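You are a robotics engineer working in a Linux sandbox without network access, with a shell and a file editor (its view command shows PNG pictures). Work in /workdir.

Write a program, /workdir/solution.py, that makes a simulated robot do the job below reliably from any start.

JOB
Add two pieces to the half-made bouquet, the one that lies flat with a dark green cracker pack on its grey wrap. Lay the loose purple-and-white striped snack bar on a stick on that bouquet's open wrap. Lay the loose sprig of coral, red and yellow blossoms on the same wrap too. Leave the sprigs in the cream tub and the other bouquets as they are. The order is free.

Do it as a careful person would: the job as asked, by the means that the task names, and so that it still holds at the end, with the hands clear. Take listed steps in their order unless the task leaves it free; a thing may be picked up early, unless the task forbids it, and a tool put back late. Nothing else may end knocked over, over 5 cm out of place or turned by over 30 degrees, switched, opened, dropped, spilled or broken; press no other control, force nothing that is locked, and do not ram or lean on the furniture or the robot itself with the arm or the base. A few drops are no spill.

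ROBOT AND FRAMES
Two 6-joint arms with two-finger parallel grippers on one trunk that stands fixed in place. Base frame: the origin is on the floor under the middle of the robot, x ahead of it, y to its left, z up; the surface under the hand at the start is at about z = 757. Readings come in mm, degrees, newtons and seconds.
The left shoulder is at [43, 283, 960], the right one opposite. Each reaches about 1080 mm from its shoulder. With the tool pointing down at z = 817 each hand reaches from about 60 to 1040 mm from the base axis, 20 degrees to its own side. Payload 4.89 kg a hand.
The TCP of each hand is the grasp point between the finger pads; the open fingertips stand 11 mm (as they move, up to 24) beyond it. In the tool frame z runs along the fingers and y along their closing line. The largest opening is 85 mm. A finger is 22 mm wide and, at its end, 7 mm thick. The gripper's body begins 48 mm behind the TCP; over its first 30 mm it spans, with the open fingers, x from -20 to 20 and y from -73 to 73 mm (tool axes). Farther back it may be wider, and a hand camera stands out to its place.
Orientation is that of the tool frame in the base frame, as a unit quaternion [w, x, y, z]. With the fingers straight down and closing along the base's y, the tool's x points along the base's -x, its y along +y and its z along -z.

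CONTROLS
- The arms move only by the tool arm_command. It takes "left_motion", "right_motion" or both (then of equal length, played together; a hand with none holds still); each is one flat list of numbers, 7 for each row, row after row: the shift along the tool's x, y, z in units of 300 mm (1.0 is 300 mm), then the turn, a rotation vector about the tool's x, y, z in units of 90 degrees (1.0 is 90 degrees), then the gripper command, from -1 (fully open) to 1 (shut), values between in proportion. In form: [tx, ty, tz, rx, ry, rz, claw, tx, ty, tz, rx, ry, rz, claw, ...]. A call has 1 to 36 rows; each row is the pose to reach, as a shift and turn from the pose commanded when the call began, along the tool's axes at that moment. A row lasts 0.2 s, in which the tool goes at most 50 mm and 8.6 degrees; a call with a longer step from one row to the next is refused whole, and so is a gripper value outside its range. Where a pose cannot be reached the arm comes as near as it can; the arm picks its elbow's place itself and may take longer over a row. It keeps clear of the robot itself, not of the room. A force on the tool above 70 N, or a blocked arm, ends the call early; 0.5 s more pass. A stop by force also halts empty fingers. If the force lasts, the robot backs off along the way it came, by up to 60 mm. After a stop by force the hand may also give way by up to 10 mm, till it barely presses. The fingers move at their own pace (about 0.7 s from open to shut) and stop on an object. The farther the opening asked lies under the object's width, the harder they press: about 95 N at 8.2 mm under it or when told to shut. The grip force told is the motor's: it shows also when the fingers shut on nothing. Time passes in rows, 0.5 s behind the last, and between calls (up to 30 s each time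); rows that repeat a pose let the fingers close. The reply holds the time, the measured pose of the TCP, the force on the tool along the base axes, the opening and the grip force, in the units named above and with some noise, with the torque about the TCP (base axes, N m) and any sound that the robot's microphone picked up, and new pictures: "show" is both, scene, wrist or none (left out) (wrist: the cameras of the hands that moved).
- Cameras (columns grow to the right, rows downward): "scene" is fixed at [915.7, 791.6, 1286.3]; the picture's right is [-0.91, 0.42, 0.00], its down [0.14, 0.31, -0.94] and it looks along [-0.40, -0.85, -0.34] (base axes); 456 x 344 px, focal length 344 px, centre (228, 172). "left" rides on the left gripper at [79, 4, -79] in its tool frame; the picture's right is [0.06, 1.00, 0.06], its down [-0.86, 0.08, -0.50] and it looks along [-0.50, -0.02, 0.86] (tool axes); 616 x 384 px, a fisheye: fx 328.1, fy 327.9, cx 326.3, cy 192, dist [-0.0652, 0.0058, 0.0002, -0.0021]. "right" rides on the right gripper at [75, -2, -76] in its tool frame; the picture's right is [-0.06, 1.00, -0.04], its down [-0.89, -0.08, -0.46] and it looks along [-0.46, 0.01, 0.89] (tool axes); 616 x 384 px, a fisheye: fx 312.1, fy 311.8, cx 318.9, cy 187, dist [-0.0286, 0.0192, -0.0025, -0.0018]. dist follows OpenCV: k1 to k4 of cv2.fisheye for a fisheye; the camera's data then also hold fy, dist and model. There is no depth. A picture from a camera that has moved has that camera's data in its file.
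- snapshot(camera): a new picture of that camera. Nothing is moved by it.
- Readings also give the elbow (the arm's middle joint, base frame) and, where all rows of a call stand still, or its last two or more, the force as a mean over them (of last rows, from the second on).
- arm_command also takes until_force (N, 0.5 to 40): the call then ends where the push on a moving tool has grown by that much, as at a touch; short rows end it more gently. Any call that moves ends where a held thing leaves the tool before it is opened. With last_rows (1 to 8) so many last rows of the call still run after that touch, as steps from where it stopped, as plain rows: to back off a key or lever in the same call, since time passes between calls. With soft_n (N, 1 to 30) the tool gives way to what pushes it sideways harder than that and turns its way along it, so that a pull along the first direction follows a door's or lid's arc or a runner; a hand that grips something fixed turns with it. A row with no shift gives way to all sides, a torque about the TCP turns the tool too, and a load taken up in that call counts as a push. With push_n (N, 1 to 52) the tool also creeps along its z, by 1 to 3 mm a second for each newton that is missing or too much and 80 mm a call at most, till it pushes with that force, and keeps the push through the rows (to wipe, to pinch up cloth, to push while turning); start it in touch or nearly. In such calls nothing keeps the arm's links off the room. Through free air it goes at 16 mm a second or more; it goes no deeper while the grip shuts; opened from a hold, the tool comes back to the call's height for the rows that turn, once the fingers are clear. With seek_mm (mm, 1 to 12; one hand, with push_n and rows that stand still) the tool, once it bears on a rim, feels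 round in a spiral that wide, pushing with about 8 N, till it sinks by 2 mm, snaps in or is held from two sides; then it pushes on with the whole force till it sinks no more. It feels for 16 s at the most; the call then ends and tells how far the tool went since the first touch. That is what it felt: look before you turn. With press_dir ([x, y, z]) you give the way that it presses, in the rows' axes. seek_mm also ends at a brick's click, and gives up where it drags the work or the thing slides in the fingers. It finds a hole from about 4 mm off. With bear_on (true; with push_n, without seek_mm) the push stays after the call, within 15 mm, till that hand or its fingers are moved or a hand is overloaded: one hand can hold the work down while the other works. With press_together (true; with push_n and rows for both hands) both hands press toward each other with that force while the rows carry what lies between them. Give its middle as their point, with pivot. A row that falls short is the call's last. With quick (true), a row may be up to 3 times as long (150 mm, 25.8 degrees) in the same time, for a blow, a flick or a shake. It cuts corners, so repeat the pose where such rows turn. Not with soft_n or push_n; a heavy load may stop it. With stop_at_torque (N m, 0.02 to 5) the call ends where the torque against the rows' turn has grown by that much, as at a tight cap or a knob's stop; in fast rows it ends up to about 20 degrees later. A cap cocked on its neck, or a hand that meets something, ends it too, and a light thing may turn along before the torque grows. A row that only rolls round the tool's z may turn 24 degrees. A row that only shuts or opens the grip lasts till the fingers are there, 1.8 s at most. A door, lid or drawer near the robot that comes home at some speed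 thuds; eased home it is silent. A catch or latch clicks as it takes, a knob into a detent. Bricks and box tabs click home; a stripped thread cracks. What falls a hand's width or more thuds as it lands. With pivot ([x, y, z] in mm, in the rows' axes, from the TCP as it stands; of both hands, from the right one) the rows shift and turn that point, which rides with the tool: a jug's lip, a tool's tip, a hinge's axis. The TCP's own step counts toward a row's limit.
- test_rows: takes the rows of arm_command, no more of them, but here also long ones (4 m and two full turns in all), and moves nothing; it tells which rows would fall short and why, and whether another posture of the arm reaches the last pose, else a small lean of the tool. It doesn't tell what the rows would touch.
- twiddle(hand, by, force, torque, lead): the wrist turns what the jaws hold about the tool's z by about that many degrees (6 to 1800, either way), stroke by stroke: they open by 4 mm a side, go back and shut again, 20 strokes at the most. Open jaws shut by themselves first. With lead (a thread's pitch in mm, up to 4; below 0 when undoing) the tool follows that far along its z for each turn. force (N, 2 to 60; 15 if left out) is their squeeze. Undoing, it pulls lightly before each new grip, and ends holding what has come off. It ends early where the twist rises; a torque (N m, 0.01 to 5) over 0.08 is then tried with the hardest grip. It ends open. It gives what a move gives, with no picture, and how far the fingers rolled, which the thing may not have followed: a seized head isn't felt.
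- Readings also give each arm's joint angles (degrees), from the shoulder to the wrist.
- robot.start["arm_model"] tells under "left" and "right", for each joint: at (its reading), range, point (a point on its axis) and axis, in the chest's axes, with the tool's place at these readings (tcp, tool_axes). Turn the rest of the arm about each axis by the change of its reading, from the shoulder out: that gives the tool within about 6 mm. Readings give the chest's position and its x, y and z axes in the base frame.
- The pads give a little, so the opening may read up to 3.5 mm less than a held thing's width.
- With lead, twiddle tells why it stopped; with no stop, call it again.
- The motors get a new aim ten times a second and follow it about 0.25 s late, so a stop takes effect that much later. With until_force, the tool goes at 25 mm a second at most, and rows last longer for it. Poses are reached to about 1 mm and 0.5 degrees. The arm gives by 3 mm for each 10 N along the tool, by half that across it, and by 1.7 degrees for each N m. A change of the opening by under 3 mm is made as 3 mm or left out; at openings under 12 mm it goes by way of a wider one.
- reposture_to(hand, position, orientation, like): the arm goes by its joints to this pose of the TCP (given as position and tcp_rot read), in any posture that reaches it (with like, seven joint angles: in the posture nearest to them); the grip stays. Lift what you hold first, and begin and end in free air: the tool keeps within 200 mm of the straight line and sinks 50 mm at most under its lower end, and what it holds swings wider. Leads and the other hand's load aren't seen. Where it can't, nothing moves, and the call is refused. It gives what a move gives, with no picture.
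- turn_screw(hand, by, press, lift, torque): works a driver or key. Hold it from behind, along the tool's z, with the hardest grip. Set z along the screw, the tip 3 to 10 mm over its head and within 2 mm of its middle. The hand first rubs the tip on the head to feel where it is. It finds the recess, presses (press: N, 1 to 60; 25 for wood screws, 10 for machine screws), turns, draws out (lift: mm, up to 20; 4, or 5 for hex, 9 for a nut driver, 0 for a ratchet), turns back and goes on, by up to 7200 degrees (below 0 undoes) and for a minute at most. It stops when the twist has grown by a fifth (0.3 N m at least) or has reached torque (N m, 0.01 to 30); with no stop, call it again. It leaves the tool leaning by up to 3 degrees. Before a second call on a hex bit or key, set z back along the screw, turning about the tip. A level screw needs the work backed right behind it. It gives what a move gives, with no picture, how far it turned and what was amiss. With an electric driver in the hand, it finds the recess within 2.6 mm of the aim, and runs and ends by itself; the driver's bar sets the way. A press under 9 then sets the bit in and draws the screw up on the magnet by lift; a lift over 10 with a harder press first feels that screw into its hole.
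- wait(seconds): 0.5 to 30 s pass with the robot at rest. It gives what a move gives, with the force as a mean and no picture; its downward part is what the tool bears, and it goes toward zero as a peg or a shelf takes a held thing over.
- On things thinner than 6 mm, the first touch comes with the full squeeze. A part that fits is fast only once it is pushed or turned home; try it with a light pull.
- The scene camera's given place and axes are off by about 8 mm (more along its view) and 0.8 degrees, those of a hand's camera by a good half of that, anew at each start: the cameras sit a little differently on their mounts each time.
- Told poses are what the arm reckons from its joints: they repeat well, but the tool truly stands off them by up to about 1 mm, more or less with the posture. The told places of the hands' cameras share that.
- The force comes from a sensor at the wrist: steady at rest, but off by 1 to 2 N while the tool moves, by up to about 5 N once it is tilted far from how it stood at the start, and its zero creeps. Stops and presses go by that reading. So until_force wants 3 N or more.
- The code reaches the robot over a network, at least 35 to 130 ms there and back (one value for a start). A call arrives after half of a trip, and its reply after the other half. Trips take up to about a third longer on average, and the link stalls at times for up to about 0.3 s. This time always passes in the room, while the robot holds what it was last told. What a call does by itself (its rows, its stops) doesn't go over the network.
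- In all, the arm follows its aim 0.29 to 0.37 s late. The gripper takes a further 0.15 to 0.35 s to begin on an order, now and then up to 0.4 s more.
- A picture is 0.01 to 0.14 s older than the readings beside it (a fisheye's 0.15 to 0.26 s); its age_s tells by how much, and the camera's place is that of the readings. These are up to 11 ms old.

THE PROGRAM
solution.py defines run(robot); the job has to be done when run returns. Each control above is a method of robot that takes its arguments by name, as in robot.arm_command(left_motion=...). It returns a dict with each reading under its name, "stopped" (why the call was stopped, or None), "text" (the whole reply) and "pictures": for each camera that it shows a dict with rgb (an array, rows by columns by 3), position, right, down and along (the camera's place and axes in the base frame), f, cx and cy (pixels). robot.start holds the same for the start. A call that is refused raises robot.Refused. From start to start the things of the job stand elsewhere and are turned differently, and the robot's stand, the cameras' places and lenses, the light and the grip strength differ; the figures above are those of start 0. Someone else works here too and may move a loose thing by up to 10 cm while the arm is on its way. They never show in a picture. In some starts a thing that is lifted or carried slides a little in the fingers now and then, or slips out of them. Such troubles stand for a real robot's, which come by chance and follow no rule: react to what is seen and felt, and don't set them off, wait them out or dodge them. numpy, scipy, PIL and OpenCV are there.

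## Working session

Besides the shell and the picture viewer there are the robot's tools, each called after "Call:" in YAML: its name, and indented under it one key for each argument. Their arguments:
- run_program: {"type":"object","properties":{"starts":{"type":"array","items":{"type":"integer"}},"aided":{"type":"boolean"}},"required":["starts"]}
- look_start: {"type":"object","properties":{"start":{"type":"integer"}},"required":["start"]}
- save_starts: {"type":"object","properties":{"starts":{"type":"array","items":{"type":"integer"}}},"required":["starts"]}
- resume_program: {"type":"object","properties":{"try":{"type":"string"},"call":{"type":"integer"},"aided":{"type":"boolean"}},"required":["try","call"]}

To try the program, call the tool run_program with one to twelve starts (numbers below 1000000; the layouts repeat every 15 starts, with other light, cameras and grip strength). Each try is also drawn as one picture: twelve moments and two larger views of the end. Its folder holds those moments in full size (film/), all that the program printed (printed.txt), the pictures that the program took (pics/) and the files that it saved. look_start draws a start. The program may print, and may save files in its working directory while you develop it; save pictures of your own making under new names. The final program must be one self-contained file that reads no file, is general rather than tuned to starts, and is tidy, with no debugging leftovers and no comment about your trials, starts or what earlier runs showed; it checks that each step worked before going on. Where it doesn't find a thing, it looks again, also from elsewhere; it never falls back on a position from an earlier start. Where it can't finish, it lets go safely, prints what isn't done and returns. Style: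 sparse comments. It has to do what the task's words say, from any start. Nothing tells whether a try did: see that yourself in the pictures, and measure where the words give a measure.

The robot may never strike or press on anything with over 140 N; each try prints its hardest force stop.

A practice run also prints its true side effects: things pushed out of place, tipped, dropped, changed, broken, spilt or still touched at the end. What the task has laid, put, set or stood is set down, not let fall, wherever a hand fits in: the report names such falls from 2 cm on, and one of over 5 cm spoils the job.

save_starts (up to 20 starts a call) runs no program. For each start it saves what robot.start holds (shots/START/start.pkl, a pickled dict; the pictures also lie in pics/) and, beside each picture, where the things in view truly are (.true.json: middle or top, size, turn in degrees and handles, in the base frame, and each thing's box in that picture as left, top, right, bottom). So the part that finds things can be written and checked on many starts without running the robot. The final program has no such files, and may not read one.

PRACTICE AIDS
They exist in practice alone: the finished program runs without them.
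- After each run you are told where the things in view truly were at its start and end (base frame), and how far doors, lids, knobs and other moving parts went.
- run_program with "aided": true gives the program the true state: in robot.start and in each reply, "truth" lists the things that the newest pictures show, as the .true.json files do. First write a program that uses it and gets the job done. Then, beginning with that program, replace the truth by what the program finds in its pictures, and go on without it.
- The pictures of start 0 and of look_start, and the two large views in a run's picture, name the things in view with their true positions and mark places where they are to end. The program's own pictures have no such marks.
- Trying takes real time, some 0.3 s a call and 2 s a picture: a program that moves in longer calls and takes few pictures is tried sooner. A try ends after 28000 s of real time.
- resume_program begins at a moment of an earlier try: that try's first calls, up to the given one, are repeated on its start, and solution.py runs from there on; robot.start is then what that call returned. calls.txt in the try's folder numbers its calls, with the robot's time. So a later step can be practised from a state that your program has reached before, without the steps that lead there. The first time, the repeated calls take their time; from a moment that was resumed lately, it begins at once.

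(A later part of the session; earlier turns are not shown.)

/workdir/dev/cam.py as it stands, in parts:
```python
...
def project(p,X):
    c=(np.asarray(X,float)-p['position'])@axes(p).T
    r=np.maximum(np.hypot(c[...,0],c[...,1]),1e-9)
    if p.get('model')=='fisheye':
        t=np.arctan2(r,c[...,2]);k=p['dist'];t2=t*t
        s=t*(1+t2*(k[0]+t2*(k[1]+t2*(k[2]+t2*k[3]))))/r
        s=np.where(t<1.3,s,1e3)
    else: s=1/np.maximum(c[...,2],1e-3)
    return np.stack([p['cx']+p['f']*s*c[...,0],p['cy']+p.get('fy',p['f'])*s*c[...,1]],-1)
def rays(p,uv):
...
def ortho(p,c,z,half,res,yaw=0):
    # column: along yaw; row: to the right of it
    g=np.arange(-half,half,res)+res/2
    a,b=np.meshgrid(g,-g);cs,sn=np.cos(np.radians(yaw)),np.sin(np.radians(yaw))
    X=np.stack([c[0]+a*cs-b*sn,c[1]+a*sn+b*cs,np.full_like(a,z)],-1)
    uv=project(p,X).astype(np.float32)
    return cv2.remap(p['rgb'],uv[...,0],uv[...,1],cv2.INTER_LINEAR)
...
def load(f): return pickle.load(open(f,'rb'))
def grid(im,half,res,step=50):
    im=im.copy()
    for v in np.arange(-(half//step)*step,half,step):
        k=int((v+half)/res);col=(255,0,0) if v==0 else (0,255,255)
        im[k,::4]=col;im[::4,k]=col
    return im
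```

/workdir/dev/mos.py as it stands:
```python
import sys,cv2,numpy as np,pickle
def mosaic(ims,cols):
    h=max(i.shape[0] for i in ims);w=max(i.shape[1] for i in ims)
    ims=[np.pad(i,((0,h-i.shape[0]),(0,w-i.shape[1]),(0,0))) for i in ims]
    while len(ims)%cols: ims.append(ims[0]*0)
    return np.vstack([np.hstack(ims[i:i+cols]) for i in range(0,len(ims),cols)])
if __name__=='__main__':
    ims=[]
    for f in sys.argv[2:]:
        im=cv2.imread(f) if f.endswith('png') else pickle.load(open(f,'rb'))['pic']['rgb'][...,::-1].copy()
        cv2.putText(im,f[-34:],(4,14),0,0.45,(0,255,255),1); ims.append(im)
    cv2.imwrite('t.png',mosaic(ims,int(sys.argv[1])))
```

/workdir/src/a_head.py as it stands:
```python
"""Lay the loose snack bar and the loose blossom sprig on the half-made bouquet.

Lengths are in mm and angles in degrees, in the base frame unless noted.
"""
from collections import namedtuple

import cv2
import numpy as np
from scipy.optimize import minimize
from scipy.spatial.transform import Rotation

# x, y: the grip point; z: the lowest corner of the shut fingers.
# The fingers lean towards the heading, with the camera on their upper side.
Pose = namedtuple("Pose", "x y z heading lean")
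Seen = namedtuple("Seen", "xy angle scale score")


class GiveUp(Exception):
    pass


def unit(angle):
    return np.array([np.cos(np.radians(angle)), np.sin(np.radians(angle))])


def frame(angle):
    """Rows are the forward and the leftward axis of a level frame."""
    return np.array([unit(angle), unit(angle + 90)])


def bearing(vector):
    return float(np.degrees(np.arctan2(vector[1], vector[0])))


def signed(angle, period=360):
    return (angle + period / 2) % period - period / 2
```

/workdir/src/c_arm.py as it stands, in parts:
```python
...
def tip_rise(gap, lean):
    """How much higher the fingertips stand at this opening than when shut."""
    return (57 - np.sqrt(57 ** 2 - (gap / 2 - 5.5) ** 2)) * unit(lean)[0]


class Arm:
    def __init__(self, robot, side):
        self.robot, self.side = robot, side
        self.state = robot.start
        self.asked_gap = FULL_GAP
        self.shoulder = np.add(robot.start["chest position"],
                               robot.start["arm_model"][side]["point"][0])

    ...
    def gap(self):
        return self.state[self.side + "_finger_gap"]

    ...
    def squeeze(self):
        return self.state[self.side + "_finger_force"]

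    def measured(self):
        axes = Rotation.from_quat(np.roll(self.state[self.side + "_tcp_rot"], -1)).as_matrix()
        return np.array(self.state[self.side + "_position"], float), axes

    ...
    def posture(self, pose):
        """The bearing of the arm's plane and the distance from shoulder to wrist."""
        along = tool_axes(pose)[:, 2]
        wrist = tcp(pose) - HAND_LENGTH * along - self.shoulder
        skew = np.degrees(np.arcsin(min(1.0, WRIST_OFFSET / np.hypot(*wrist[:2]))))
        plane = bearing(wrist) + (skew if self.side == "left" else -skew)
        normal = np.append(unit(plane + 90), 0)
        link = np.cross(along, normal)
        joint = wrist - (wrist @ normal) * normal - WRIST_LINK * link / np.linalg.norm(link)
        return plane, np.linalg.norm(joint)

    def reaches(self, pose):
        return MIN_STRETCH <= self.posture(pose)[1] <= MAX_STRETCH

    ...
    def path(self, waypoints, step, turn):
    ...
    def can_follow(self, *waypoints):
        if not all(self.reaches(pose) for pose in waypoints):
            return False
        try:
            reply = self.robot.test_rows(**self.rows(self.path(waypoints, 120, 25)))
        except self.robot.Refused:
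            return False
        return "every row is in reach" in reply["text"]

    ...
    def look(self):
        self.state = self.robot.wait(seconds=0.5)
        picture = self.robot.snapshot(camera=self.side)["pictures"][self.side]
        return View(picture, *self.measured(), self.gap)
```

Call:
run_program:
  starts: [9,4]
  aided: true

```text
start 9: the program ran to its end; ended at 372 s after 247 calls; force stops 0; side effects: none; picture: runs/017_start9/film.png
truly, at the start (base frame, mm): coconut bar on a stick middle [515.0, 134.0, 778.0], turned -158.0 degrees; half-made bouquet middle [1050.0, 67.0, 793.0], turned -22.0 degrees; coral blossom sprig middle [400.0, -62.0, 784.0], turned 159.0 degrees; orange carrying handle middle [610.0, -214.0, 842.0], turned to -0.0 degrees (shut 0.0, open 95.0); craft case lid middle [600.0, -211.0, 830.0], turned to -0.0 degrees (shut 0.0, open 112.0); orange clasp middle [545.0, -195.0, 814.0], turned to -0.0 degrees (shut 0.0, open 80.0); craft case middle [598.0, -210.0, 796.0], turned -106.0 degrees; torn carton flap middle [772.0, 472.0, 771.0], turned -87.0 degrees; cream film offcut middle [724.0, -251.0, 770.0], its own corners [[715.0, -235.0, 770.0], [723.0, -269.0, 770.0], [732.0, -267.0, 770.0], [724.0, -233.0, 770.0]], 100% lying open; pink film offcut middle [719.0, -211.0, 770.0], its own corners [[711.0, -204.0, 770.0], [716.0, -221.0, 770.0], [727.0, -219.0, 770.0], [723.0, -201.0, 770.0]], 100% lying open; card trimming middle [737.0, -264.0, 772.0], turned 85.0 degrees; beige film offcut middle [712.0, -178.0, 770.0], its own corners [[701.0, -165.0, 770.0], [709.0, -195.0, 770.0], [722.0, -192.0, 770.0], [715.0, -161.0, 770.0]], 100% lying open; card trimming middle [739.0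, -239.0, 772.0], turned -9.0 degrees; card trimming middle [734.0, -214.0, 772.0], turned -16.0 degrees; piece of cardboard middle [850.0, 388.0, 771.0], turned -84.0 degrees; card trimming middle [750.0, -263.0, 772.0], turned 63.0 degrees
truly, at the end (base frame, mm): coconut bar on a stick middle [485.0, 122.0, 778.0], turned -161.0 degrees; half-made bouquet middle [1050.0, 67.0, 793.0], turned -22.0 degrees; coral blossom sprig middle [400.0, -62.0, 784.0], turned 159.0 degrees; craft case lid middle [600.0, -211.0, 830.0], turned to -0.0 degrees (shut 0.0, open 112.0); orange carrying handle middle [610.0, -214.0, 842.0], turned to -0.0 degrees (shut 0.0, open 95.0); craft case middle [598.0, -210.0, 796.0], turned -106.0 degrees; card trimming middle [721.0, -151.0, 772.0], turned 73.0 degrees; card trimming middle [739.0, -136.0, 772.0], turned 37.0 degrees; beige film offcut middle [712.0, -178.0, 770.0], its own corners [[701.0, -165.0, 770.0], [709.0, -195.0, 770.0], [722.0, -192.0, 770.0], [715.0, -161.0, 770.0]], 100% lying open; card trimming middle [751.0, -160.0, 772.0], turned -45.0 degrees; card trimming middle [739.0, -176.0, 772.0], turned -14.0 degrees; cream flower tub middle [868.0, 186.0, 818.0], turned -65.0 degrees; green film offcut middle [754.0, -167.0, 770.0], its own corners [[733.0, -150.0, 771.0], [748.0, -193.0, 770.0], [775.0, -185.0, 771.0], [760.0, -140.0, 770.0]], 100% lying open; white blossom sprig middle [857.0, 218.0, 810.0], turned 59.0 degrees; lobed leaf sprig middle [879.0, 134.0, 827.0], turned 9.0 degrees; pink film offcut middle [719.0, -211.0, 770.0], its own corners [[711.0, -204.0, 770.0], [716.0, -221.0, 770.0], [727.0, -219.0, 770.0], [723.0, -201.0, 770.0]], 100% lying open
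truly, parts that move: orange carrying handle turns from 0 (shut) to 95 (open) degrees: -0 at the start, -0 to -0 on the way, -0 at the end; craft case lid turns from 0 (shut) to 112 (open) degrees: -0 at the start, -0 to -0 on the way, -0 at the end; orange clasp turns from 0 (shut) to 80 (open) degrees: -0 at the start, -0 to -0 on the way, -0 at the end
crimp: +21 off-1 z9 t0>0 dy3 | +15 off2 z8 t0>0 dy-2 | +15 off4 z8 t0>0 dy-1 | -21 off-1 z9 t0>0 dy4 | -21 off2 z8 t0>0 dy2 | -21 off4 z8 t0>0 dy3 | 
shut: +15 off-1 z15 t15>15 dy0 | +15 off2 z15 t15>15 dy0 | +15 off4 z15 t14>15 dy0 | -21 off-1 z15 t21>21 dy0 | -21 off2 z15 t21>21 dy0 | -21 off4 z15 t21>21 dy0 | 
mid28: +15 off-1 z10 t7>21 dy-4 | +21 off2 z10 t6>21 dy-1 | +0 off4 z10 t9>21 dy-3 | -21 off-1 z10 t3>21 dy-1 | -21 off2 z10 t5>21 dy-1 | -21 off4 z9 t21>21 dy-1 | 
mid14: +15 off-1 z14 t8>15 dy1 | +15 off2 z13 t6>21 dy-4 | +0 off4 z13 t3>0 dy0 | -21 off-1 z14 t17>21 dy0 | -21 off2 z13 t8>21 dy-1 | -21 off4 z13 t10>21 dy0 | 
shoulder: +21 off-1 z9 t0>0 dy2 | +15 off2 z10 t0>0 dy-1 | +15 off4 z10 t1>0 dy-1 | -21 off-1 z10 t1>0 dy3 | -21 off2 z10 t0>0 dy2 | -21 off4 z9 t0>0 dy2 |

start 4: the program ran to its end; ended at 408 s after 247 calls; force stops 0; side effects: none; picture: runs/017_start4/film.png
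truly, at the start (base frame, mm): coconut bar on a stick middle [357.0, 245.0, 684.0], turned 92.0 degrees; half-made bouquet middle [890.0, 10.0, 697.0], turned -26.0 degrees; coral blossom sprig middle [436.0, 32.0, 690.0], turned -109.0 degrees; sealed wafer carton middle [750.0, 447.0, 744.0], turned -101.0 degrees; bamboo skewer middle [708.0, -261.0, 678.0], turned -121.0 degrees; piece of cardboard middle [733.0, 304.0, 678.0], turned -88.0 degrees; torn carton flap middle [694.0, 378.0, 678.0], turned -88.0 degrees; card trimming middle [631.0, -302.0, 679.0], turned 26.0 degrees; card trimming middle [618.0, -232.0, 680.0], turned 1.0 degrees; dark grey film offcut middle [617.0, -306.0, 683.0], its own corners [[601.0, -304.0, 691.0], [612.0, -318.0, 682.0], [632.0, -314.0, 679.0], [618.0, -311.0, 695.0]], 64% lying open; card trimming middle [618.0, -233.0, 680.0], turned -72.0 degrees; grey film offcut middle [618.0, -238.0, 677.0], its own corners [[600.0, -216.0, 677.0], [609.0, -265.0, 679.0], [636.0, -261.0, 677.0], [627.0, -211.0, 677.0]], 100% lying open; card trimming middle [606.0, -262.0, 679.0], turned 60.0 degrees; card trimming middle [598.0, -240.0, 679.0], turned -13.0 degrees; card trimming middle [594.0, -262.0, 679.0], turned 81.0 degrees; card trimming middle [606.0, -198.0, 679.0], turned -3.0 degrees
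truly, at the end (base frame, mm): coconut bar on a stick middle [349.0, 271.0, 684.0], turned 102.0 degrees; half-made bouquet middle [890.0, 10.0, 697.0], turned -26.0 degrees; coral blossom sprig middle [436.0, 32.0, 690.0], turned -109.0 degrees; piece of cardboard middle [733.0, 304.0, 678.0], turned -88.0 degrees; white blossom sprig middle [730.0, 155.0, 712.0], turned 55.0 degrees; cream flower tub middle [737.0, 126.0, 719.0], turned -69.0 degrees; short foliage bunch middle [757.0, 165.0, 692.0], turned -69.0 degrees; sealed wafer carton middle [750.0, 447.0, 744.0], turned -101.0 degrees
truly, parts that move: orange carrying handle turns from 0 (shut) to 95 (open) degrees: -0 at the start, -0 to -0 on the way, -0 at the end; craft case lid turns from 0 (shut) to 112 (open) degrees: -0 at the start, -0 to -0 on the way, -0 at the end; orange clasp turns from 0 (shut) to 80 (open) degrees: -0 at the start, -0 to -0 on the way, -0 at the end
crimp: +15 off-1 z6 t0>0 dy-2 | +15 off2 z6 t0>0 dy-2 | +15 off4 z6 t0>0 dy-2 | -21 off-1 z6 t0>0 dy3 | -21 off2 z6 t0>0 dy3 | -21 off4 z6 t0>0 dy3 | 
shut: +15 off-1 z12 t12>15 dy0 | +15 off2 z12 t10>15 dy0 | +15 off4 z12 t10>21 dy-4 | -21 off-1 z12 t20>21 dy0 | -21 off2 z13 t21>21 dy0 | -21 off4 z13 t21>21 dy0 | 
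mid28: +21 off-1 z9 t5>21 dy-2 | +21 off2 z9 t4>21 dy-1 | +15 off4 z9 t5>21 dy-4 | -21 off-1 z9 t1>0 dy1 | -21 off2 z9 t6>21 dy-2 | -21 off4 z9 t8>21 dy-2 | 
mid14: +15 off-1 z11 t8>21 dy-3 | +0 off2 z11 t2>0 dy0 | +15 off4 z12 t5>21 dy-4 | -21 off-1 z13 t18>21 dy0 | -21 off2 z11 t8>21 dy-2 | -21 off4 z11 t12>21 dy-2 | 
shoulder: +21 off-1 z8 t0>0 dy3 | +15 off2 z8 t0>0 dy-2 | +15 off4 z8 t0>0 dy-2 | -21 off-1 z8 t1>0 dy3 | -21 off2 z8 t0>0 dy2 | -21 off4 z8 t0>0 dy2 |
```

```bash
cd /workdir && cat > dev/t4.py <<'E'
import sys,glob; sys.path.insert(0,'dev')
from cam import *
from mos import mosaic
def unit(a): return np.array([np.cos(np.radians(a)),np.sin(np.radians(a))])
acc=[]
for f in sorted(glob.glob('runs/011*/v03*far.pkl')):
    d=load(f);t=d['truth']['half-made bouquet'];S=t['size'][2]/338
    o=ortho(d['pic'],t['centre'],d['z0']+10*S,200*S,0.5*S,t['yaw']+47)[:800,:800]
    acc.append(np.log(o+12.))
m=np.mean(acc,0); np.save('dev/bq_mean.npy',m)
im=np.clip(np.exp(m)-12,0,255).astype(np.uint8)
bars=[]
for f in ['runs/011_start1/v04_right_bar_above.pkl','runs/011_start9/v04_right_bar_above.pkl','runs/011_start2/v04_right_bar_above.pkl','runs/011_start4/v06_right_bar_lost.pkl']:
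    d=load(f);t=d['truth']['coconut bar on a stick'];S=t['size'][1]/219;m=-1 if t['tilt']>90 else 1
    o=ortho(d['pic'],t['centre'][:2]+55*S*unit(t['yaw']+90*m),d['z0']+9*S,200*S,0.5*S,t['yaw']+90*m)[:800,:800]
    bars.append(grid(o,200,.5)[300:500,:600])
cv2.imwrite('t.png',np.hstack([grid(im,200,.5),np.vstack(bars)])[...,::-1])
E
python3 dev/t4.py
```

```text
(no output)
```

View /workdir/t.png

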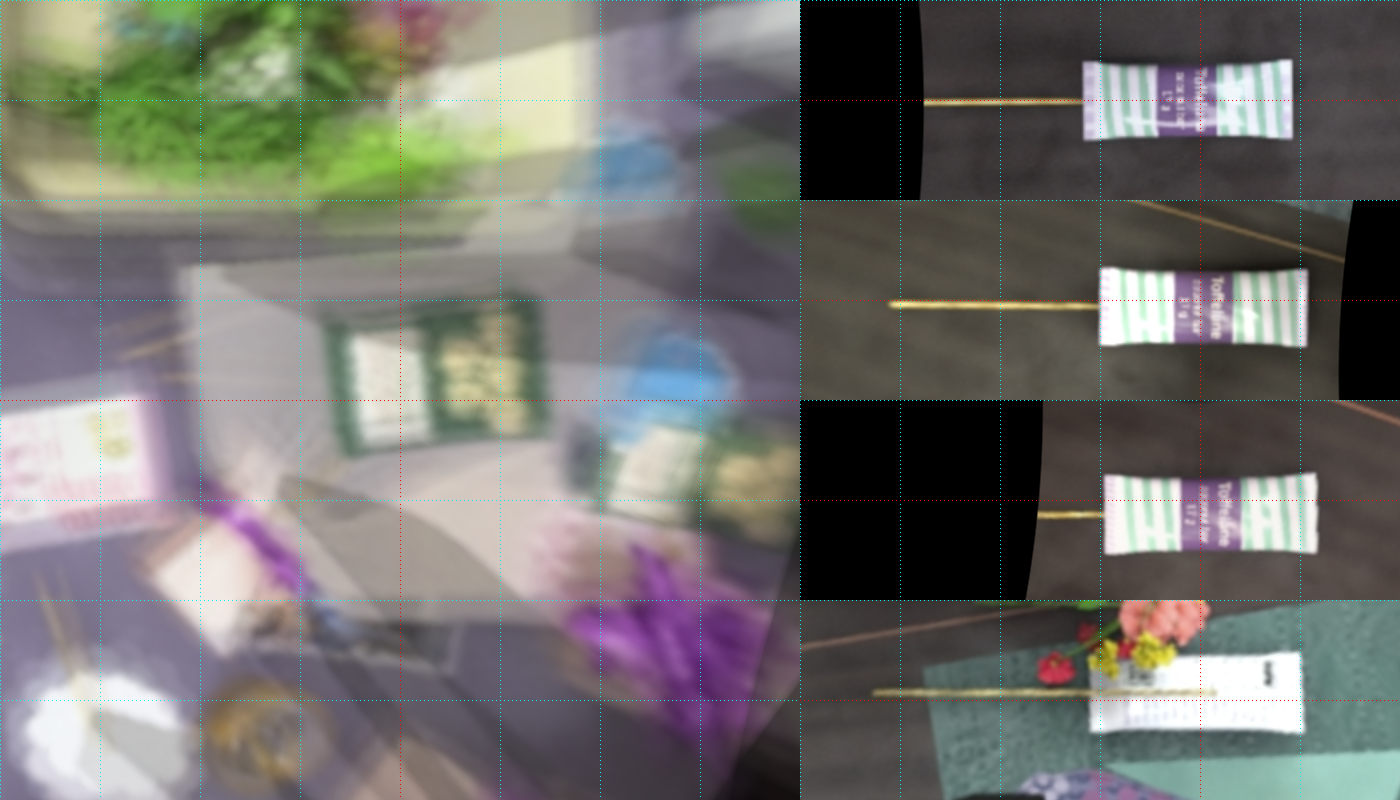

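```bash
cd /workdir && cat dev/kin.py | head -60; cat > dev/t5.py <<'E'
import json,glob,pickle,types
exec(open('src/a_head.py').read()+open('src/c_arm.py').read())
rng=np.random.default_rng(0)
for s in range(15):
    st=pickle.load(open(f'shots/{s}/start.pkl','rb')); R=Arm(types.SimpleNamespace(start=st),'right')
    T={}
    for f in glob.glob(f'shots/{s}/pics/*.true.json'):
        t=json.load(open(f)); t=t if isinstance(t,list) else t.get('things',t)
        for x in t: T[x['name']]=x
    b,p,q=T['coconut bar on a stick'],T['coral blossom sprig'],T['half-made bouquet'];z0=b['foot_top_z'][0];S=q['size'][2]/338
    out=[]
    for xy,ang in ((b['centre'][:2]+55*S*unit(b['yaw']+90),b['yaw']+90),(np.array(p['centre'][:2]),p['yaw']+192)):
        def ok(xy,ang,leans): return any(R.reaches(Pose(*xy,z0,ang+f,l)) and R.reaches(Pose(*xy,z0+100,ang+f,l)) for f in (0,180) for l in leans)
        n=np.zeros(3)
        for k in range(200):
            m=xy+rng.uniform(40,100)*unit(rng.uniform(0,360));m[0]=max(m[0],280);a=ang+rng.uniform(-30,30)
            n+=[not ok(m,a,[30]),not ok(m,a,[42]),not ok(m,a,[0,15,30,45])]
        out.append(f"{np.round(xy).astype(int)} {signed(ang):.0f} {[int(R.posture(Pose(*xy,z0,ang+f,30))[1]) for f in (0,180)]} {n/2}")
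    print(s,int(z0),'%.2f'%S,*out,q['centre'][:2],q['yaw']+47,T['craft case']['centre'][:2],sep=' | ')
print(cv2.__version__,hasattr(cv2,'SIFT_create'),R.shoulder,st['arm_model']['right']['range'])
E
python3 dev/t5.py
```

```text
import numpy as np, pickle
from scipy.spatial.transform import Rotation as Rot
from base0 import *
st=pickle.load(open('/workdir/shots/0/start.pkl','rb'))
def rod(a,t):
    K=np.array([[0,-a[2],a[1]],[a[2],0,-a[0]],[-a[1],a[0],0]]);return np.eye(3)+np.sin(t)*K+(1-np.cos(t))*K@K
J=[0,1,3,4,5,6]
def fk(h,q):
    m=st['arm_model'][h];R=np.eye(3);t=np.array([0,0,960.]);P=[];A=[]
    for k,j in enumerate(J):
        a=np.array(m['axis'][j]);a/=np.linalg.norm(a);p=np.array(m['point'][j])
        P.append(R@p+t);A.append(R@a)
        r=rod(a,np.radians(q[k]-m['at'][j]));t=t+R@(p-r@p);R=R@r
    return R@m['tcp']+t,R@np.array(m['tool_axes']).T,np.array(P),np.array(A)
def ik(h,p,R,q):
    q=np.array(q,float)
    for i in range(200):
        x,Q,P,A=fk(h,q)
        e=np.r_[(p-x)/300,Rot.from_matrix(R@Q.T).as_rotvec()]
        if np.linalg.norm(e)<1e-3: return q
        Jm=np.vstack([np.cross(A,x-P).T/300,A.T])
        d=Jm.T@np.linalg.solve(Jm@Jm.T+1e-3*np.eye(6),e)
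        q+=np.degrees(d)*min(1,.3/np.abs(d).max()); q[2]=max(q[2],10)
    return None
if __name__=='__main__':
  for dh in (0,10,25,43):
    for lean in (0,20,30,35,40,45,50,55):
        lo,hi=800,1150;q=[10,60,50,130,90,150]
        for _ in range(9):
            r=(lo+hi)/2;p=np.array([60,-420,805.])+rz(25)@[r,0,0]
            s=ik('right',p,tool_rot(25+dh,lean)@rz(180),q)
            if s is None: hi=r
            else: lo=r;q=s
        print(dh,lean,round(lo),np.round(q),'wrist1 z',round(fk('right',q)[2][3][2]-770))
0 | 757 | 1.00 | [272  98] -165 [545, 381] [0. 0. 0.] | [ 330 -275] 85 [135, 277] [12.5  3.   2.5] | [976.0, -145.0] | 15.0 | [531.0, -386.0]
1 | 660 | 0.88 | [ 307 -130] -92 [376, 175] [0. 0. 0.] | [ 483 -112] 58 [309, 539] [0. 0. 0.] | [912.0, -34.0] | 24.0 | [498.0, -290.0]
2 | 771 | 1.02 | [485 166] -72 [702, 545] [0. 0. 0.] | [ 343 -107] 119 [285, 366] [0. 0. 0.] | [1024.0, -15.0] | 17.0 | [543.0, -264.0]
3 | 766 | 1.00 | [501 184] 70 [522, 776] [0. 0. 0.] | [ 347 -196] -64 [292, 247] [1.  0.5 0. ] | [998.0, -201.0] | 17.0 | [497.0, -457.0]Traceback (most recent call last):
  File "/workdir/dev/t5.py", line 19, in <module>
    print(s,int(z0),'%.2f'%S,*out,q['centre'][:2],q['yaw']+47,T['craft case']['centre'][:2],sep=' | ')
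                                                              ~^^^^^^^^^^^^^^
KeyError: 'craft case'
```

```bash
cd /workdir && sed -i "s/T\['craft case'\]\['centre'\]\[:2\]/T.get('craft case',{'centre':[0,0]})['centre'][:2]/" dev/t5.py && python3 dev/t5.py | tail -12; cat > dev/t6.py <<'E'
import sys,glob,itertools,time; sys.path.insert(0,'dev')
from cam import *
from scipy.optimize import least_squares
from scipy.spatial.transform import Rotation
sift=cv2.SIFT_create(1500,contrastThreshold=0.02)
for s in (0,1,2,3,4,9):
  fs=sorted(glob.glob(f'runs/011_start{s}/v*right*.pkl'))
  for sel in (fs[:3],[f for f in fs if 'down' not in f]):
    V=[load(f) for f in sel]
    for v in V:
        k,v['des']=sift.detectAndCompute(cv2.cvtColor(v['pic']['rgb'],cv2.COLOR_RGB2GRAY),None)
        v['uv']=np.array([p.pt for p in k]);v['r']=rays(v['pic'],v['uv'])@v['axes']
    M=[]
    for a,b in itertools.combinations(V,2):
        for m,n in cv2.BFMatcher().knnMatch(a['des'],b['des'],k=2):
            if m.distance<.7*n.distance and np.linalg.norm(a['uv'][m.queryIdx]-b['uv'][m.trainIdx])>20 and np.linalg.norm(np.subtract(a['pic']['position'],b['pic']['position']))>80:
                M.append(((a['r'][m.queryIdx],b['r'][m.trainIdx]),(a['axes'],b['axes']),(a['pic']['position'],b['pic']['position'])))
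    r,A,P=[np.array(x) for x in zip(*M)]
    def meet(x):
        d=np.einsum('nkij,nkj->nki',A,r@Rotation.from_rotvec(x[3:],degrees=True).as_matrix().T);o=P+A@x[:3]
        n=np.cross(d[:,0],d[:,1]);n/=np.linalg.norm(n,axis=1)[:,None]
        t=np.linalg.solve(np.stack([d[:,0],-d[:,1],n],-1),(o[:,1]-o[:,0])[...,None])[...,0]
        return o[:,0]+t[:,:1]*d[:,0],t[:,2]/np.hypot(t[:,0],t[:,1])*320
    f=least_squares(lambda x:np.r_[meet(x)[1]/.7,x[:3]/4,x[3:]/.4],np.zeros(6),loss='cauchy',f_scale=1.5)
    X,e=meet(f.x);g=abs(e)<1.5;z=X[g,2]-V[0]['z0'];zz=z[abs(z)<15]
    print(s,len(V),'n',g.sum(),len(e),np.round(f.x,1),'res %.2f'%np.median(abs(e[g])),'z',np.round(np.percentile(zz,[25,50,75]),1),len(zz))
E
python3 dev/t6.py
```

```text
4 | 677 | 0.90 | [308 243] -178 [660, 563] [0. 0. 0.] | [436  32] 83 [379, 594] [0. 0. 0.] | [890.0, 10.0] | 21.0 | [0, 0]
5 | 692 | 0.91 | [350 306] -148 [788, 585] [0. 0. 0.] | [296 118] 61 [363, 615] [0. 0. 0.] | [893.0, 64.0] | 26.0 | [0, 0]
6 | 766 | 1.02 | [403 232] 133 [593, 680] [0. 0. 0.] | [508   2] 12 [404, 633] [0. 0. 0.] | [1007.0, -56.0] | 16.0 | [527.0, -309.0]
7 | 750 | 0.99 | [333 280] -115 [785, 524] [0. 0. 0.] | [382  54] -131 [604, 340] [0. 0. 0.] | [996.0, 8.0] | 23.0 | [533.0, -298.0]
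8 | 664 | 0.89 | [411 354] 31 [655, 859] [0. 0. 0.] | [325 153] -108 [658, 412] [0. 0. 0.] | [901.0, -117.0] | 13.0 | [0, 0]
9 | 770 | 1.02 | [536  82] -68 [647, 537] [0. 0. 0.] | [400 -62] -9 [319, 478] [0. 0. 0.] | [1050.0, 67.0] | 25.0 | [598.0, -210.0]
10 | 757 | 1.01 | [255 105] 165 [479, 447] [0. 0. 0.] | [314 -90] 23 [195, 434] [0. 0. 0.] | [972.0, -142.0] | 16.0 | [0, 0]
11 | 692 | 0.92 | [411 201] 104 [518, 706] [0. 0. 0.] | [287  41] -93 [528, 291] [0. 0. 0.] | [948.0, -34.0] | 19.0 | [0, 0]
12 | 679 | 0.90 | [374 363] -113 [874, 624] [0. 0. 0.] | [365 -52] 143 [386, 373] [0. 0. 0.] | [867.0, 55.0] | 23.0 | [0, 0]
13 | 730 | 0.98 | [462 146] -45 [614, 572] [0. 0. 0.] | [606 217] 100 [655, 821] [0. 0. 0.] | [976.0, -68.0] | 16.0 | [0, 0]
14 | 672 | 0.89 | [351 235] -6 [581, 659] [0. 0. 0.] | [ 316 -260] 159 [280, 146] [6. 0. 0.] | [847.0, -138.0] | 14.0 | [0, 0]
4.12.0 True [  59.9 -420.   960. ] [[-170.0, 170.0], [-95.0, 112.0], [0.0, 0.0], [2.0, 164.0], [-66.0, 273.0], [-170.0, 170.0], [-175.0, 175.0]]
0 3 n 10 63 [ 0.2  0.2 -1.5 -0.1 -0.1  0. ] res 0.27 z [ 8.7 10.  10.9] 9
0 12 n 799 1904 [-4.1 -1.3 -0.7 -0.2  0.2  0.3] res 0.14 z [0.9 5.3 9. ] 65
1 3 n 124 178 [ 9.1  0.4  2.2 -0.1 -0.2  0.1] res 0.12 z [-6.4 -5.2 -3.2] 49
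1 10 n 371 1057 [ 9.8 -0.8 -1.6 -0.2 -0.1  0. ] res 0.16 z [0.2 1.8 3. ] 239
2 3 n 33 71 [ 1.  -3.1 -0.5  0.2 -0.1  0.6] res 0.18 z [-2.4  0.1  3.9] 32
2 8 n 346 643 [-2.6 -6.3 -5.9 -0.1  0.1  0.5] res 0.14 z [-0.1  1.2  2. ] 305
3 3 n 5 56 [ 2.4 -3.  -0.7 -0.3  0.5 -0.2] res 0.18 z [3.9 4.3 8.8] 3
3 12 n 200 998 [ 5.4 -3.5 -7.   0.4  0.3 -0.2] res 0.23 z [-1.   1.1  4.4] 154
4 3 n 65 145 [ 0.7 -0.2 -2.5 -0.   0.3 -0. ] res 0.18 z [-2.3 -1.7 -0.8] 47
4 18 n 2176 4236 [ 2.1  1.6 -3.5 -0.2  0.3  0.1] res 0.19 z [-0.5  0.6  4.1] 1469
9 3 n 17 59 [ 5.7  2.6 -3.2  0.1  0.  -0.1] res 0.41 z [-1.8  7.  12.4] 14
9 13 n 1267 2463 [ 6.2  3.7 -5.2  0.3 -0.1 -0.2] res 0.20 z [-0.2  1.3  5.3] 930
```

```bash
cd /workdir && cat > src/a_head.py <<'E'
"""Lay the loose snack bar and the loose blossom sprig on the half-made bouquet.

Lengths are in mm and angles in degrees, in the base frame unless noted.
"""
from collections import namedtuple
from itertools import combinations, product

import cv2
import numpy as np
from scipy.ndimage import maximum_filter1d
from scipy.optimize import least_squares, minimize
from scipy.spatial.transform import Rotation

# x, y: the grip point; z: the lowest corner of the shut fingers.
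# The fingers lean towards the heading, with the camera on their upper side.
Pose = namedtuple("Pose", "x y z heading lean")


class GiveUp(Exception):
    pass


class Seen(namedtuple("Seen", "xy angle scale score")):
    """Where a thing lies; `outer` and `inner` lead out of and into its own frame."""

    def outer(self, points):
        return self.xy + self.scale * np.asarray(points) @ frame(self.angle)

    def inner(self, points):
        return (np.asarray(points) - self.xy) @ frame(self.angle).T / self.scale


def unit(angle):
    return np.array([np.cos(np.radians(angle)), np.sin(np.radians(angle))])


def frame(angle):
    """Rows are the forward and the leftward axis of a level frame."""
    return np.array([unit(angle), unit(angle + 90)])


def bearing(vector):
    return float(np.degrees(np.arctan2(vector[1], vector[0])))


def signed(angle, period=360):
    return (angle + period / 2) % period - period / 2


def box(back, front, right, left):
    return [(back, right), (front, right), (front, left), (back, left)]


def depth_in(polygon, point):
    """The distance from the polygon's edge, negative outside."""
    return cv2.pointPolygonTest(np.float32(polygon), (float(point[0]), float(point[1])), True)


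def grid(centre, z, radius, cell):
    """Points of a level square; columns run along x and rows along y."""
    steps = cell * np.arange(-(radius // cell), radius // cell + 1)
    x, y = np.meshgrid(centre[0] + steps, centre[1] + steps)
    return np.dstack([x, y, np.full(x.shape, z)])


E
cat > src/b_eye.py <<'E'
# ---------------------------------------------------------------- camera

TABLE_RANGE = (600.0, 860.0)


def tones(rgb):
    """Log brightness, red over green and green over blue."""
    red, green, blue = np.moveaxis(np.log(np.float32(rgb) + 12), -1, 0)
    return np.stack([(red + green + blue) / 3, red - green, green - blue], -1)


class View:
    """A hand camera's picture. `mount` is the camera's shift and turn off its told place."""

    def __init__(self, picture, position, axes, gap, mount):
        self.picture, self.position, self.axes, self.mount = picture, position, axes, mount
        self.tones = tones(cv2.GaussianBlur(picture["rgb"], (0, 0), 0.8))
        self.clear = np.ones(self.tones.shape[:2], np.uint8)
        for side in (-1, 1):
            finger = product((-13, 13), (gap / 2 - 3, gap / 2 + 12), (-25, 25 - tip_rise(gap, 0)))
            links = product((-20, 20), (gap / 2 - 12, gap / 2 + 36), (-45, -24))
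            for corners in (finger, links):
                self.hide(position + np.array(list(corners)) * (1, side, 1) @ axes.T)

    def hide(self, corners):
        outline = cv2.convexHull(np.int32(self.project(corners)))
        cv2.fillConvexPoly(self.clear, outline, 0)

    @property
    def origin(self):
        return self.picture["position"] + self.axes @ self.mount[:3]

    def project(self, points):
        lens = self.picture
        told = np.array([lens["right"], lens["down"], lens["along"]]).T
        turn = Rotation.from_rotvec(self.mount[3:], degrees=True).as_matrix()
        local = (points - self.origin) @ (self.axes @ turn @ self.axes.T @ told)
        aside = np.hypot(local[..., 0], local[..., 1]) + 1e-9
        angle = np.minimum(np.arctan2(aside, local[..., 2]), 1.4)
        bent = angle * np.polyval([*lens["dist"][::-1], 1], angle ** 2)
        flat = local[..., :2] * (bent / aside)[..., None]
        return np.float32(flat * (lens["f"], lens["fy"]) + (lens["cx"], lens["cy"]))

    def sample(self, points):
        """The tones at a 2D array of points, and which of the points are in sight."""
        pixels = self.project(points)
        return (cv2.remap(self.tones, pixels, None, cv2.INTER_LINEAR,
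                          borderMode=cv2.BORDER_REPLICATE),
                cv2.remap(self.clear, pixels, None, cv2.INTER_NEAREST) > 0)

    def features(self):
        """Rays, in tool axes, to striking spots of the picture, and their descriptors."""
        points = grid(self.origin, self.origin[2] - 300, 440, 1)
        seen, clear = self.sample(points)
        grey = cv2.normalize(np.exp(seen[..., 0]), None, 0, 255, cv2.NORM_MINMAX, cv2.CV_8U)
        mask = cv2.erode(np.uint8(clear), np.ones((13, 13), np.uint8))
        spots, looks = cv2.SIFT_create(contrastThreshold=0.02).detectAndCompute(grey, mask)
        rays = np.array([points[0, 0] + (*spot.pt, 0) - self.origin for spot in spots])
        return rays / np.linalg.norm(rays, axis=1, keepdims=True) @ self.axes, looks


def calibrate(views):
    """The camera's mount error and the table's height, from spots that several views share."""
    pairs = []
    for one, other in combinations([(view, *view.features()) for view in views], 2):
        (view_a, rays_a, looks_a), (view_b, rays_b, looks_b) = one, other
        for best, second in cv2.BFMatcher().knnMatch(looks_a, looks_b, k=2):
            if best.distance < 0.7 * second.distance:
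                pairs.append(((rays_a[best.queryIdx], rays_b[best.trainIdx]),
                              (view_a.axes, view_b.axes), (view_a.origin, view_b.origin)))
    if len(pairs) < 30:
        raise GiveUp("the pictures show too little of the table")
    rays, axes, origins = map(np.array, zip(*pairs))

    def meet(mount):
        turn = Rotation.from_rotvec(mount[3:], degrees=True).as_matrix()
        ray_a, ray_b = np.einsum("nkij,nkj->kni", axes, rays @ turn.T)
        from_a, from_b = np.swapaxes(origins + axes @ mount[:3], 0, 1)
        across = np.cross(ray_a, ray_b)
        across /= np.linalg.norm(across, axis=1, keepdims=True)
        far_a, far_b, miss = np.linalg.solve(np.stack([ray_a, -ray_b, across], -1),
                                             (from_b - from_a)[..., None])[..., 0].T
        return from_a[:, 2] + far_a * ray_a[:, 2], 600 * miss / np.hypot(far_a, far_b)

    def misfit(mount):
        return np.concatenate([meet(mount)[1], mount[:3] / 5, mount[3:] / 0.5])

    mount = np.zeros(6)
    for slack in (6, 1):
        mount = least_squares(misfit, mount, loss="cauchy", f_scale=slack).x
    heights, misses = meet(mount)
    heights = heights[(abs(misses) < 2) & (heights > TABLE_RANGE[0]) & (heights < TABLE_RANGE[1])]
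    if len(heights) < 10:
        raise GiveUp("the table's height was not found")
    level = abs(heights[:, None] - heights) < 3
    return mount, float(np.median(heights[level[level.sum(1).argmax()]]))


E
cat > src/d_arm.py <<'E'
# ------------------------------------------------------------------ arms

FULL_GAP = 85.0
TOUCH_FORCE = 4.0
HAND_LENGTH, WRIST_LINK, WRIST_OFFSET = 242.0, 100.0, 134.0
MIN_STRETCH, MAX_STRETCH = 215.0, 811.0
ROLL_MARGIN = 10.0


def tool_axes(pose):
    turn = Rotation.from_euler("ZYX", [pose.heading, -pose.lean, 180], degrees=True)
    return turn.as_matrix()


def tcp_offset(heading, lean):
    cos, sin = unit(lean)
    return np.append(-12 * sin * unit(heading), 24 * cos + 11 * sin)


def tcp(pose):
    return np.array(pose[:3]) + tcp_offset(pose.heading, pose.lean)


def apart(one, other):
    """The shift and the turn between two poses."""
    return (np.linalg.norm(tcp(one) - tcp(other)),
            np.hypot(signed(one.heading - other.heading), one.lean - other.lean))


def tip_rise(gap, lean):
    """How much higher the fingertips stand at this opening than when shut."""
    return (57 - np.sqrt(57 ** 2 - (gap / 2 - 5.5) ** 2)) * unit(lean)[0]


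class Arm:
    def __init__(self, robot, side):
        self.robot, self.side = robot, side
        self.state = robot.start
        self.asked_gap = FULL_GAP
        self.mount = np.zeros(6)
        self.shoulder = np.add(robot.start["chest position"],
                               robot.start["arm_model"][side]["point"][0])

    @property
    def gap(self):
        return self.state[self.side + "_finger_gap"]

    def measured(self):
        axes = Rotation.from_quat(np.roll(self.state[self.side + "_tcp_rot"], -1)).as_matrix()
        return np.array(self.state[self.side + "_position"], float), axes

    @property
    def pose(self):
        position, axes = self.measured()
        heading = bearing(axes[:, 1]) + 90
        lean = bearing([-axes[2, 2], axes[:2, 2] @ unit(heading)])
        return Pose(*(position - tcp_offset(heading, lean)), heading, lean)

    def posture(self, pose):
        """The bearing of the arm's plane and the distance from shoulder to wrist."""
        along = tool_axes(pose)[:, 2]
        wrist = tcp(pose) - HAND_LENGTH * along - self.shoulder
        skew = np.degrees(np.arcsin(min(1.0, WRIST_OFFSET / np.hypot(*wrist[:2]))))
        plane = bearing(wrist) + (skew if self.side == "left" else -skew)
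        normal = np.append(unit(plane + 90), 0)
        link = np.cross(along, normal)
        joint = wrist - (wrist @ normal) * normal - WRIST_LINK * link / np.linalg.norm(link)
        return plane, np.linalg.norm(joint)

    def reaches(self, pose):
        return MIN_STRETCH <= self.posture(pose)[1] <= MAX_STRETCH

    def unwound(self, pose):
        """The same pose, its heading counted on from the end of the wrist's roll."""
        plane = self.posture(pose)[0]
        return pose._replace(heading=plane + (pose.heading - plane) % 360)

    def within_roll(self, pose):
        plane = self.posture(pose)[0]
        roll = np.clip(pose.heading - plane, ROLL_MARGIN, 360 - ROLL_MARGIN)
        return pose._replace(heading=plane + roll)

    def path(self, waypoints, step=45, turn=8, start=None):
        """Poses along straight lines, no more than a step and a turn apart."""
        last = self.unwound(start or self.pose)
        poses, latest = [last], last
        for goal in map(self.unwound, waypoints):
            change = np.subtract(goal, last)
            size = max(np.linalg.norm(change[:3]) / step, np.hypot(*change[3:]) / turn)
            for values in np.linspace(last, goal, int(8 * size) + 2)[1:]:
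                pose = self.within_roll(Pose(*values))
                if np.any(np.greater(apart(pose, poses[-1]), (step, turn))):
                    poses.append(latest)
                latest = pose
            last = goal
        return poses[1:] + [latest]

    def rows(self, poses):
        position, axes = self.measured()
        rows, last = [], np.zeros(3)
        for pose in poses:
            turn = Rotation.from_matrix(axes.T @ tool_axes(pose)).as_rotvec(degrees=True)
            if np.linalg.norm(last) > 90 and turn @ last < 0:  # past half a turn
                turn *= 1 - 360 / np.linalg.norm(turn)
            rows += [*(axes.T @ (tcp(pose) - position) / 300), *(turn / 90), self.claw()]
            last = turn
        return {self.side + "_motion": [float(value) for value in rows]}

    def claw(self):
        return float(1 - 2 * self.asked_gap / FULL_GAP)

    def can_follow(self, *waypoints):
        try:
            reply = self.robot.test_rows(**self.rows(self.path(waypoints, 120, 25)))
        except self.robot.Refused:
            return False
        return "every row is in reach" in reply["text"]

    def go(self, *waypoints, step=45, **options):
        """True if the hand came to the last waypoint without a stop."""
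        poses = self.path(waypoints, step)
        for first in range(0, max(len(poses) - 1, 1), 35):
            part = poses[first:first + 36]
            self.state = self.robot.arm_command(**self.rows(part), **options)
            if self.state["stopped"] or np.any(np.greater(apart(self.pose, part[-1]), (10, 4))):
                return False
        return True

    def go_to_height(self, z, **options):
        return self.go(self.pose._replace(z=z), **options)

    def rise_to(self, z, **options):
        return self.pose.z > z - 3 or self.go_to_height(z, **options)

    def feel_down(self, z, step=2.5):
        """True if the hand touched something on its way down to z."""
        self.go_to_height(z, step=step, until_force=TOUCH_FORCE)
        return bool(self.state["stopped"])

    def jaws(self, gap):
        self.asked_gap = float(np.clip(gap, 0, FULL_GAP))
        row = [0.0] * 6 + [self.claw()]
        self.state = self.robot.arm_command(**{self.side + "_motion": row * 2})

    def holds(self):
        return self.gap > self.asked_gap + 1 and self.state[self.side + "_finger_force"] > 8

    def look(self):
        picture = self.robot.snapshot(camera=self.side)["pictures"][self.side]
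        return View(picture, *self.measured(), self.gap, self.mount)


E
rm src/c_arm.py
cat > dev/ex13.py <<'E'
import pickle
def run(robot):
    L, R = Arm(robot, 'left'), Arm(robot, 'right')
    T = {}; n = [0]
    def snap(tag):
        R.state = robot.wait(seconds=0.5)
        v = R.look(); n[0] += 1
        for st in (robot.start, R.state):
            for x in st['truth']: T[x['name']] = x
        pickle.dump(dict(pic=v.picture, position=v.position, axes=v.axes, gap=R.gap, truth=dict(T), z0=T['coconut bar on a stick']['foot_top_z'][0]), open(f'v{n[0]:02d}_{tag}.pkl', 'wb'))
        return v
    print(L.go(Pose(400, 600, 1180, 180, 0)))
    V = []
    for p in (Pose(520, -200, 1075, 180, 20), Pose(520, 200, 1075, 150, 20), Pose(600, 0, 1050, 100, 0), Pose(560, -100, 1000, 60, 45), Pose(800, -70, 1000, 40, 30)):
        print(R.go(p), end=' '); V.append(snap('survey'))
    m, z = calibrate(V)
    print(np.round(m, 1), z - T['coconut bar on a stick']['foot_top_z'][0])
    R.mount[:] = m
    q = T['half-made bouquet']; A = q['yaw'] + 47
    print(R.go(Pose(*(q['centre'][:2] - 110 * unit(A)), z + 150, 45, 36))); snap('bouquet')
    for k in ('coconut bar on a stick', 'coral blossom sprig'):
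        print(R.go(Pose(*T[k]['centre'][:2], z + 150, 60, 30))); snap('above')
    print(R.can_follow(Pose(520, 0, z + 150, 320, 42)), R.go(Pose(520, 0, z + 150, 320, 42)), np.round(R.pose))
E
cat src/a_head.py src/b_eye.py src/d_arm.py dev/ex13.py > solution.py
cat > dev/t7.py <<'E'
import pickle,glob,time
exec(open('src/a_head.py').read()+open('src/b_eye.py').read()+open('src/d_arm.py').read())
for s in (1,2):
    D=[pickle.load(open(f,'rb')) for f in sorted(glob.glob(f'runs/011_start{s}/v*right*.pkl')) if 'down' not in f][:5]
    t=time.time();V=[View(d['pic'],d['position'],d['axes'],d['gap'],np.zeros(6)) for d in D]
    m,z=calibrate(V);print(np.round(m,1),z-D[0]['z0'],time.time()-t)
E
python3 dev/t7.py
```

```text
[ 9.9 -0.7 -1.3 -0.2 -0.1  0. ] 1.978959758351266 0.9730930328369141
[-2.8 -5.8 -6.  -0.1  0.1  0.5] 1.006398095798204 0.798039436340332
```

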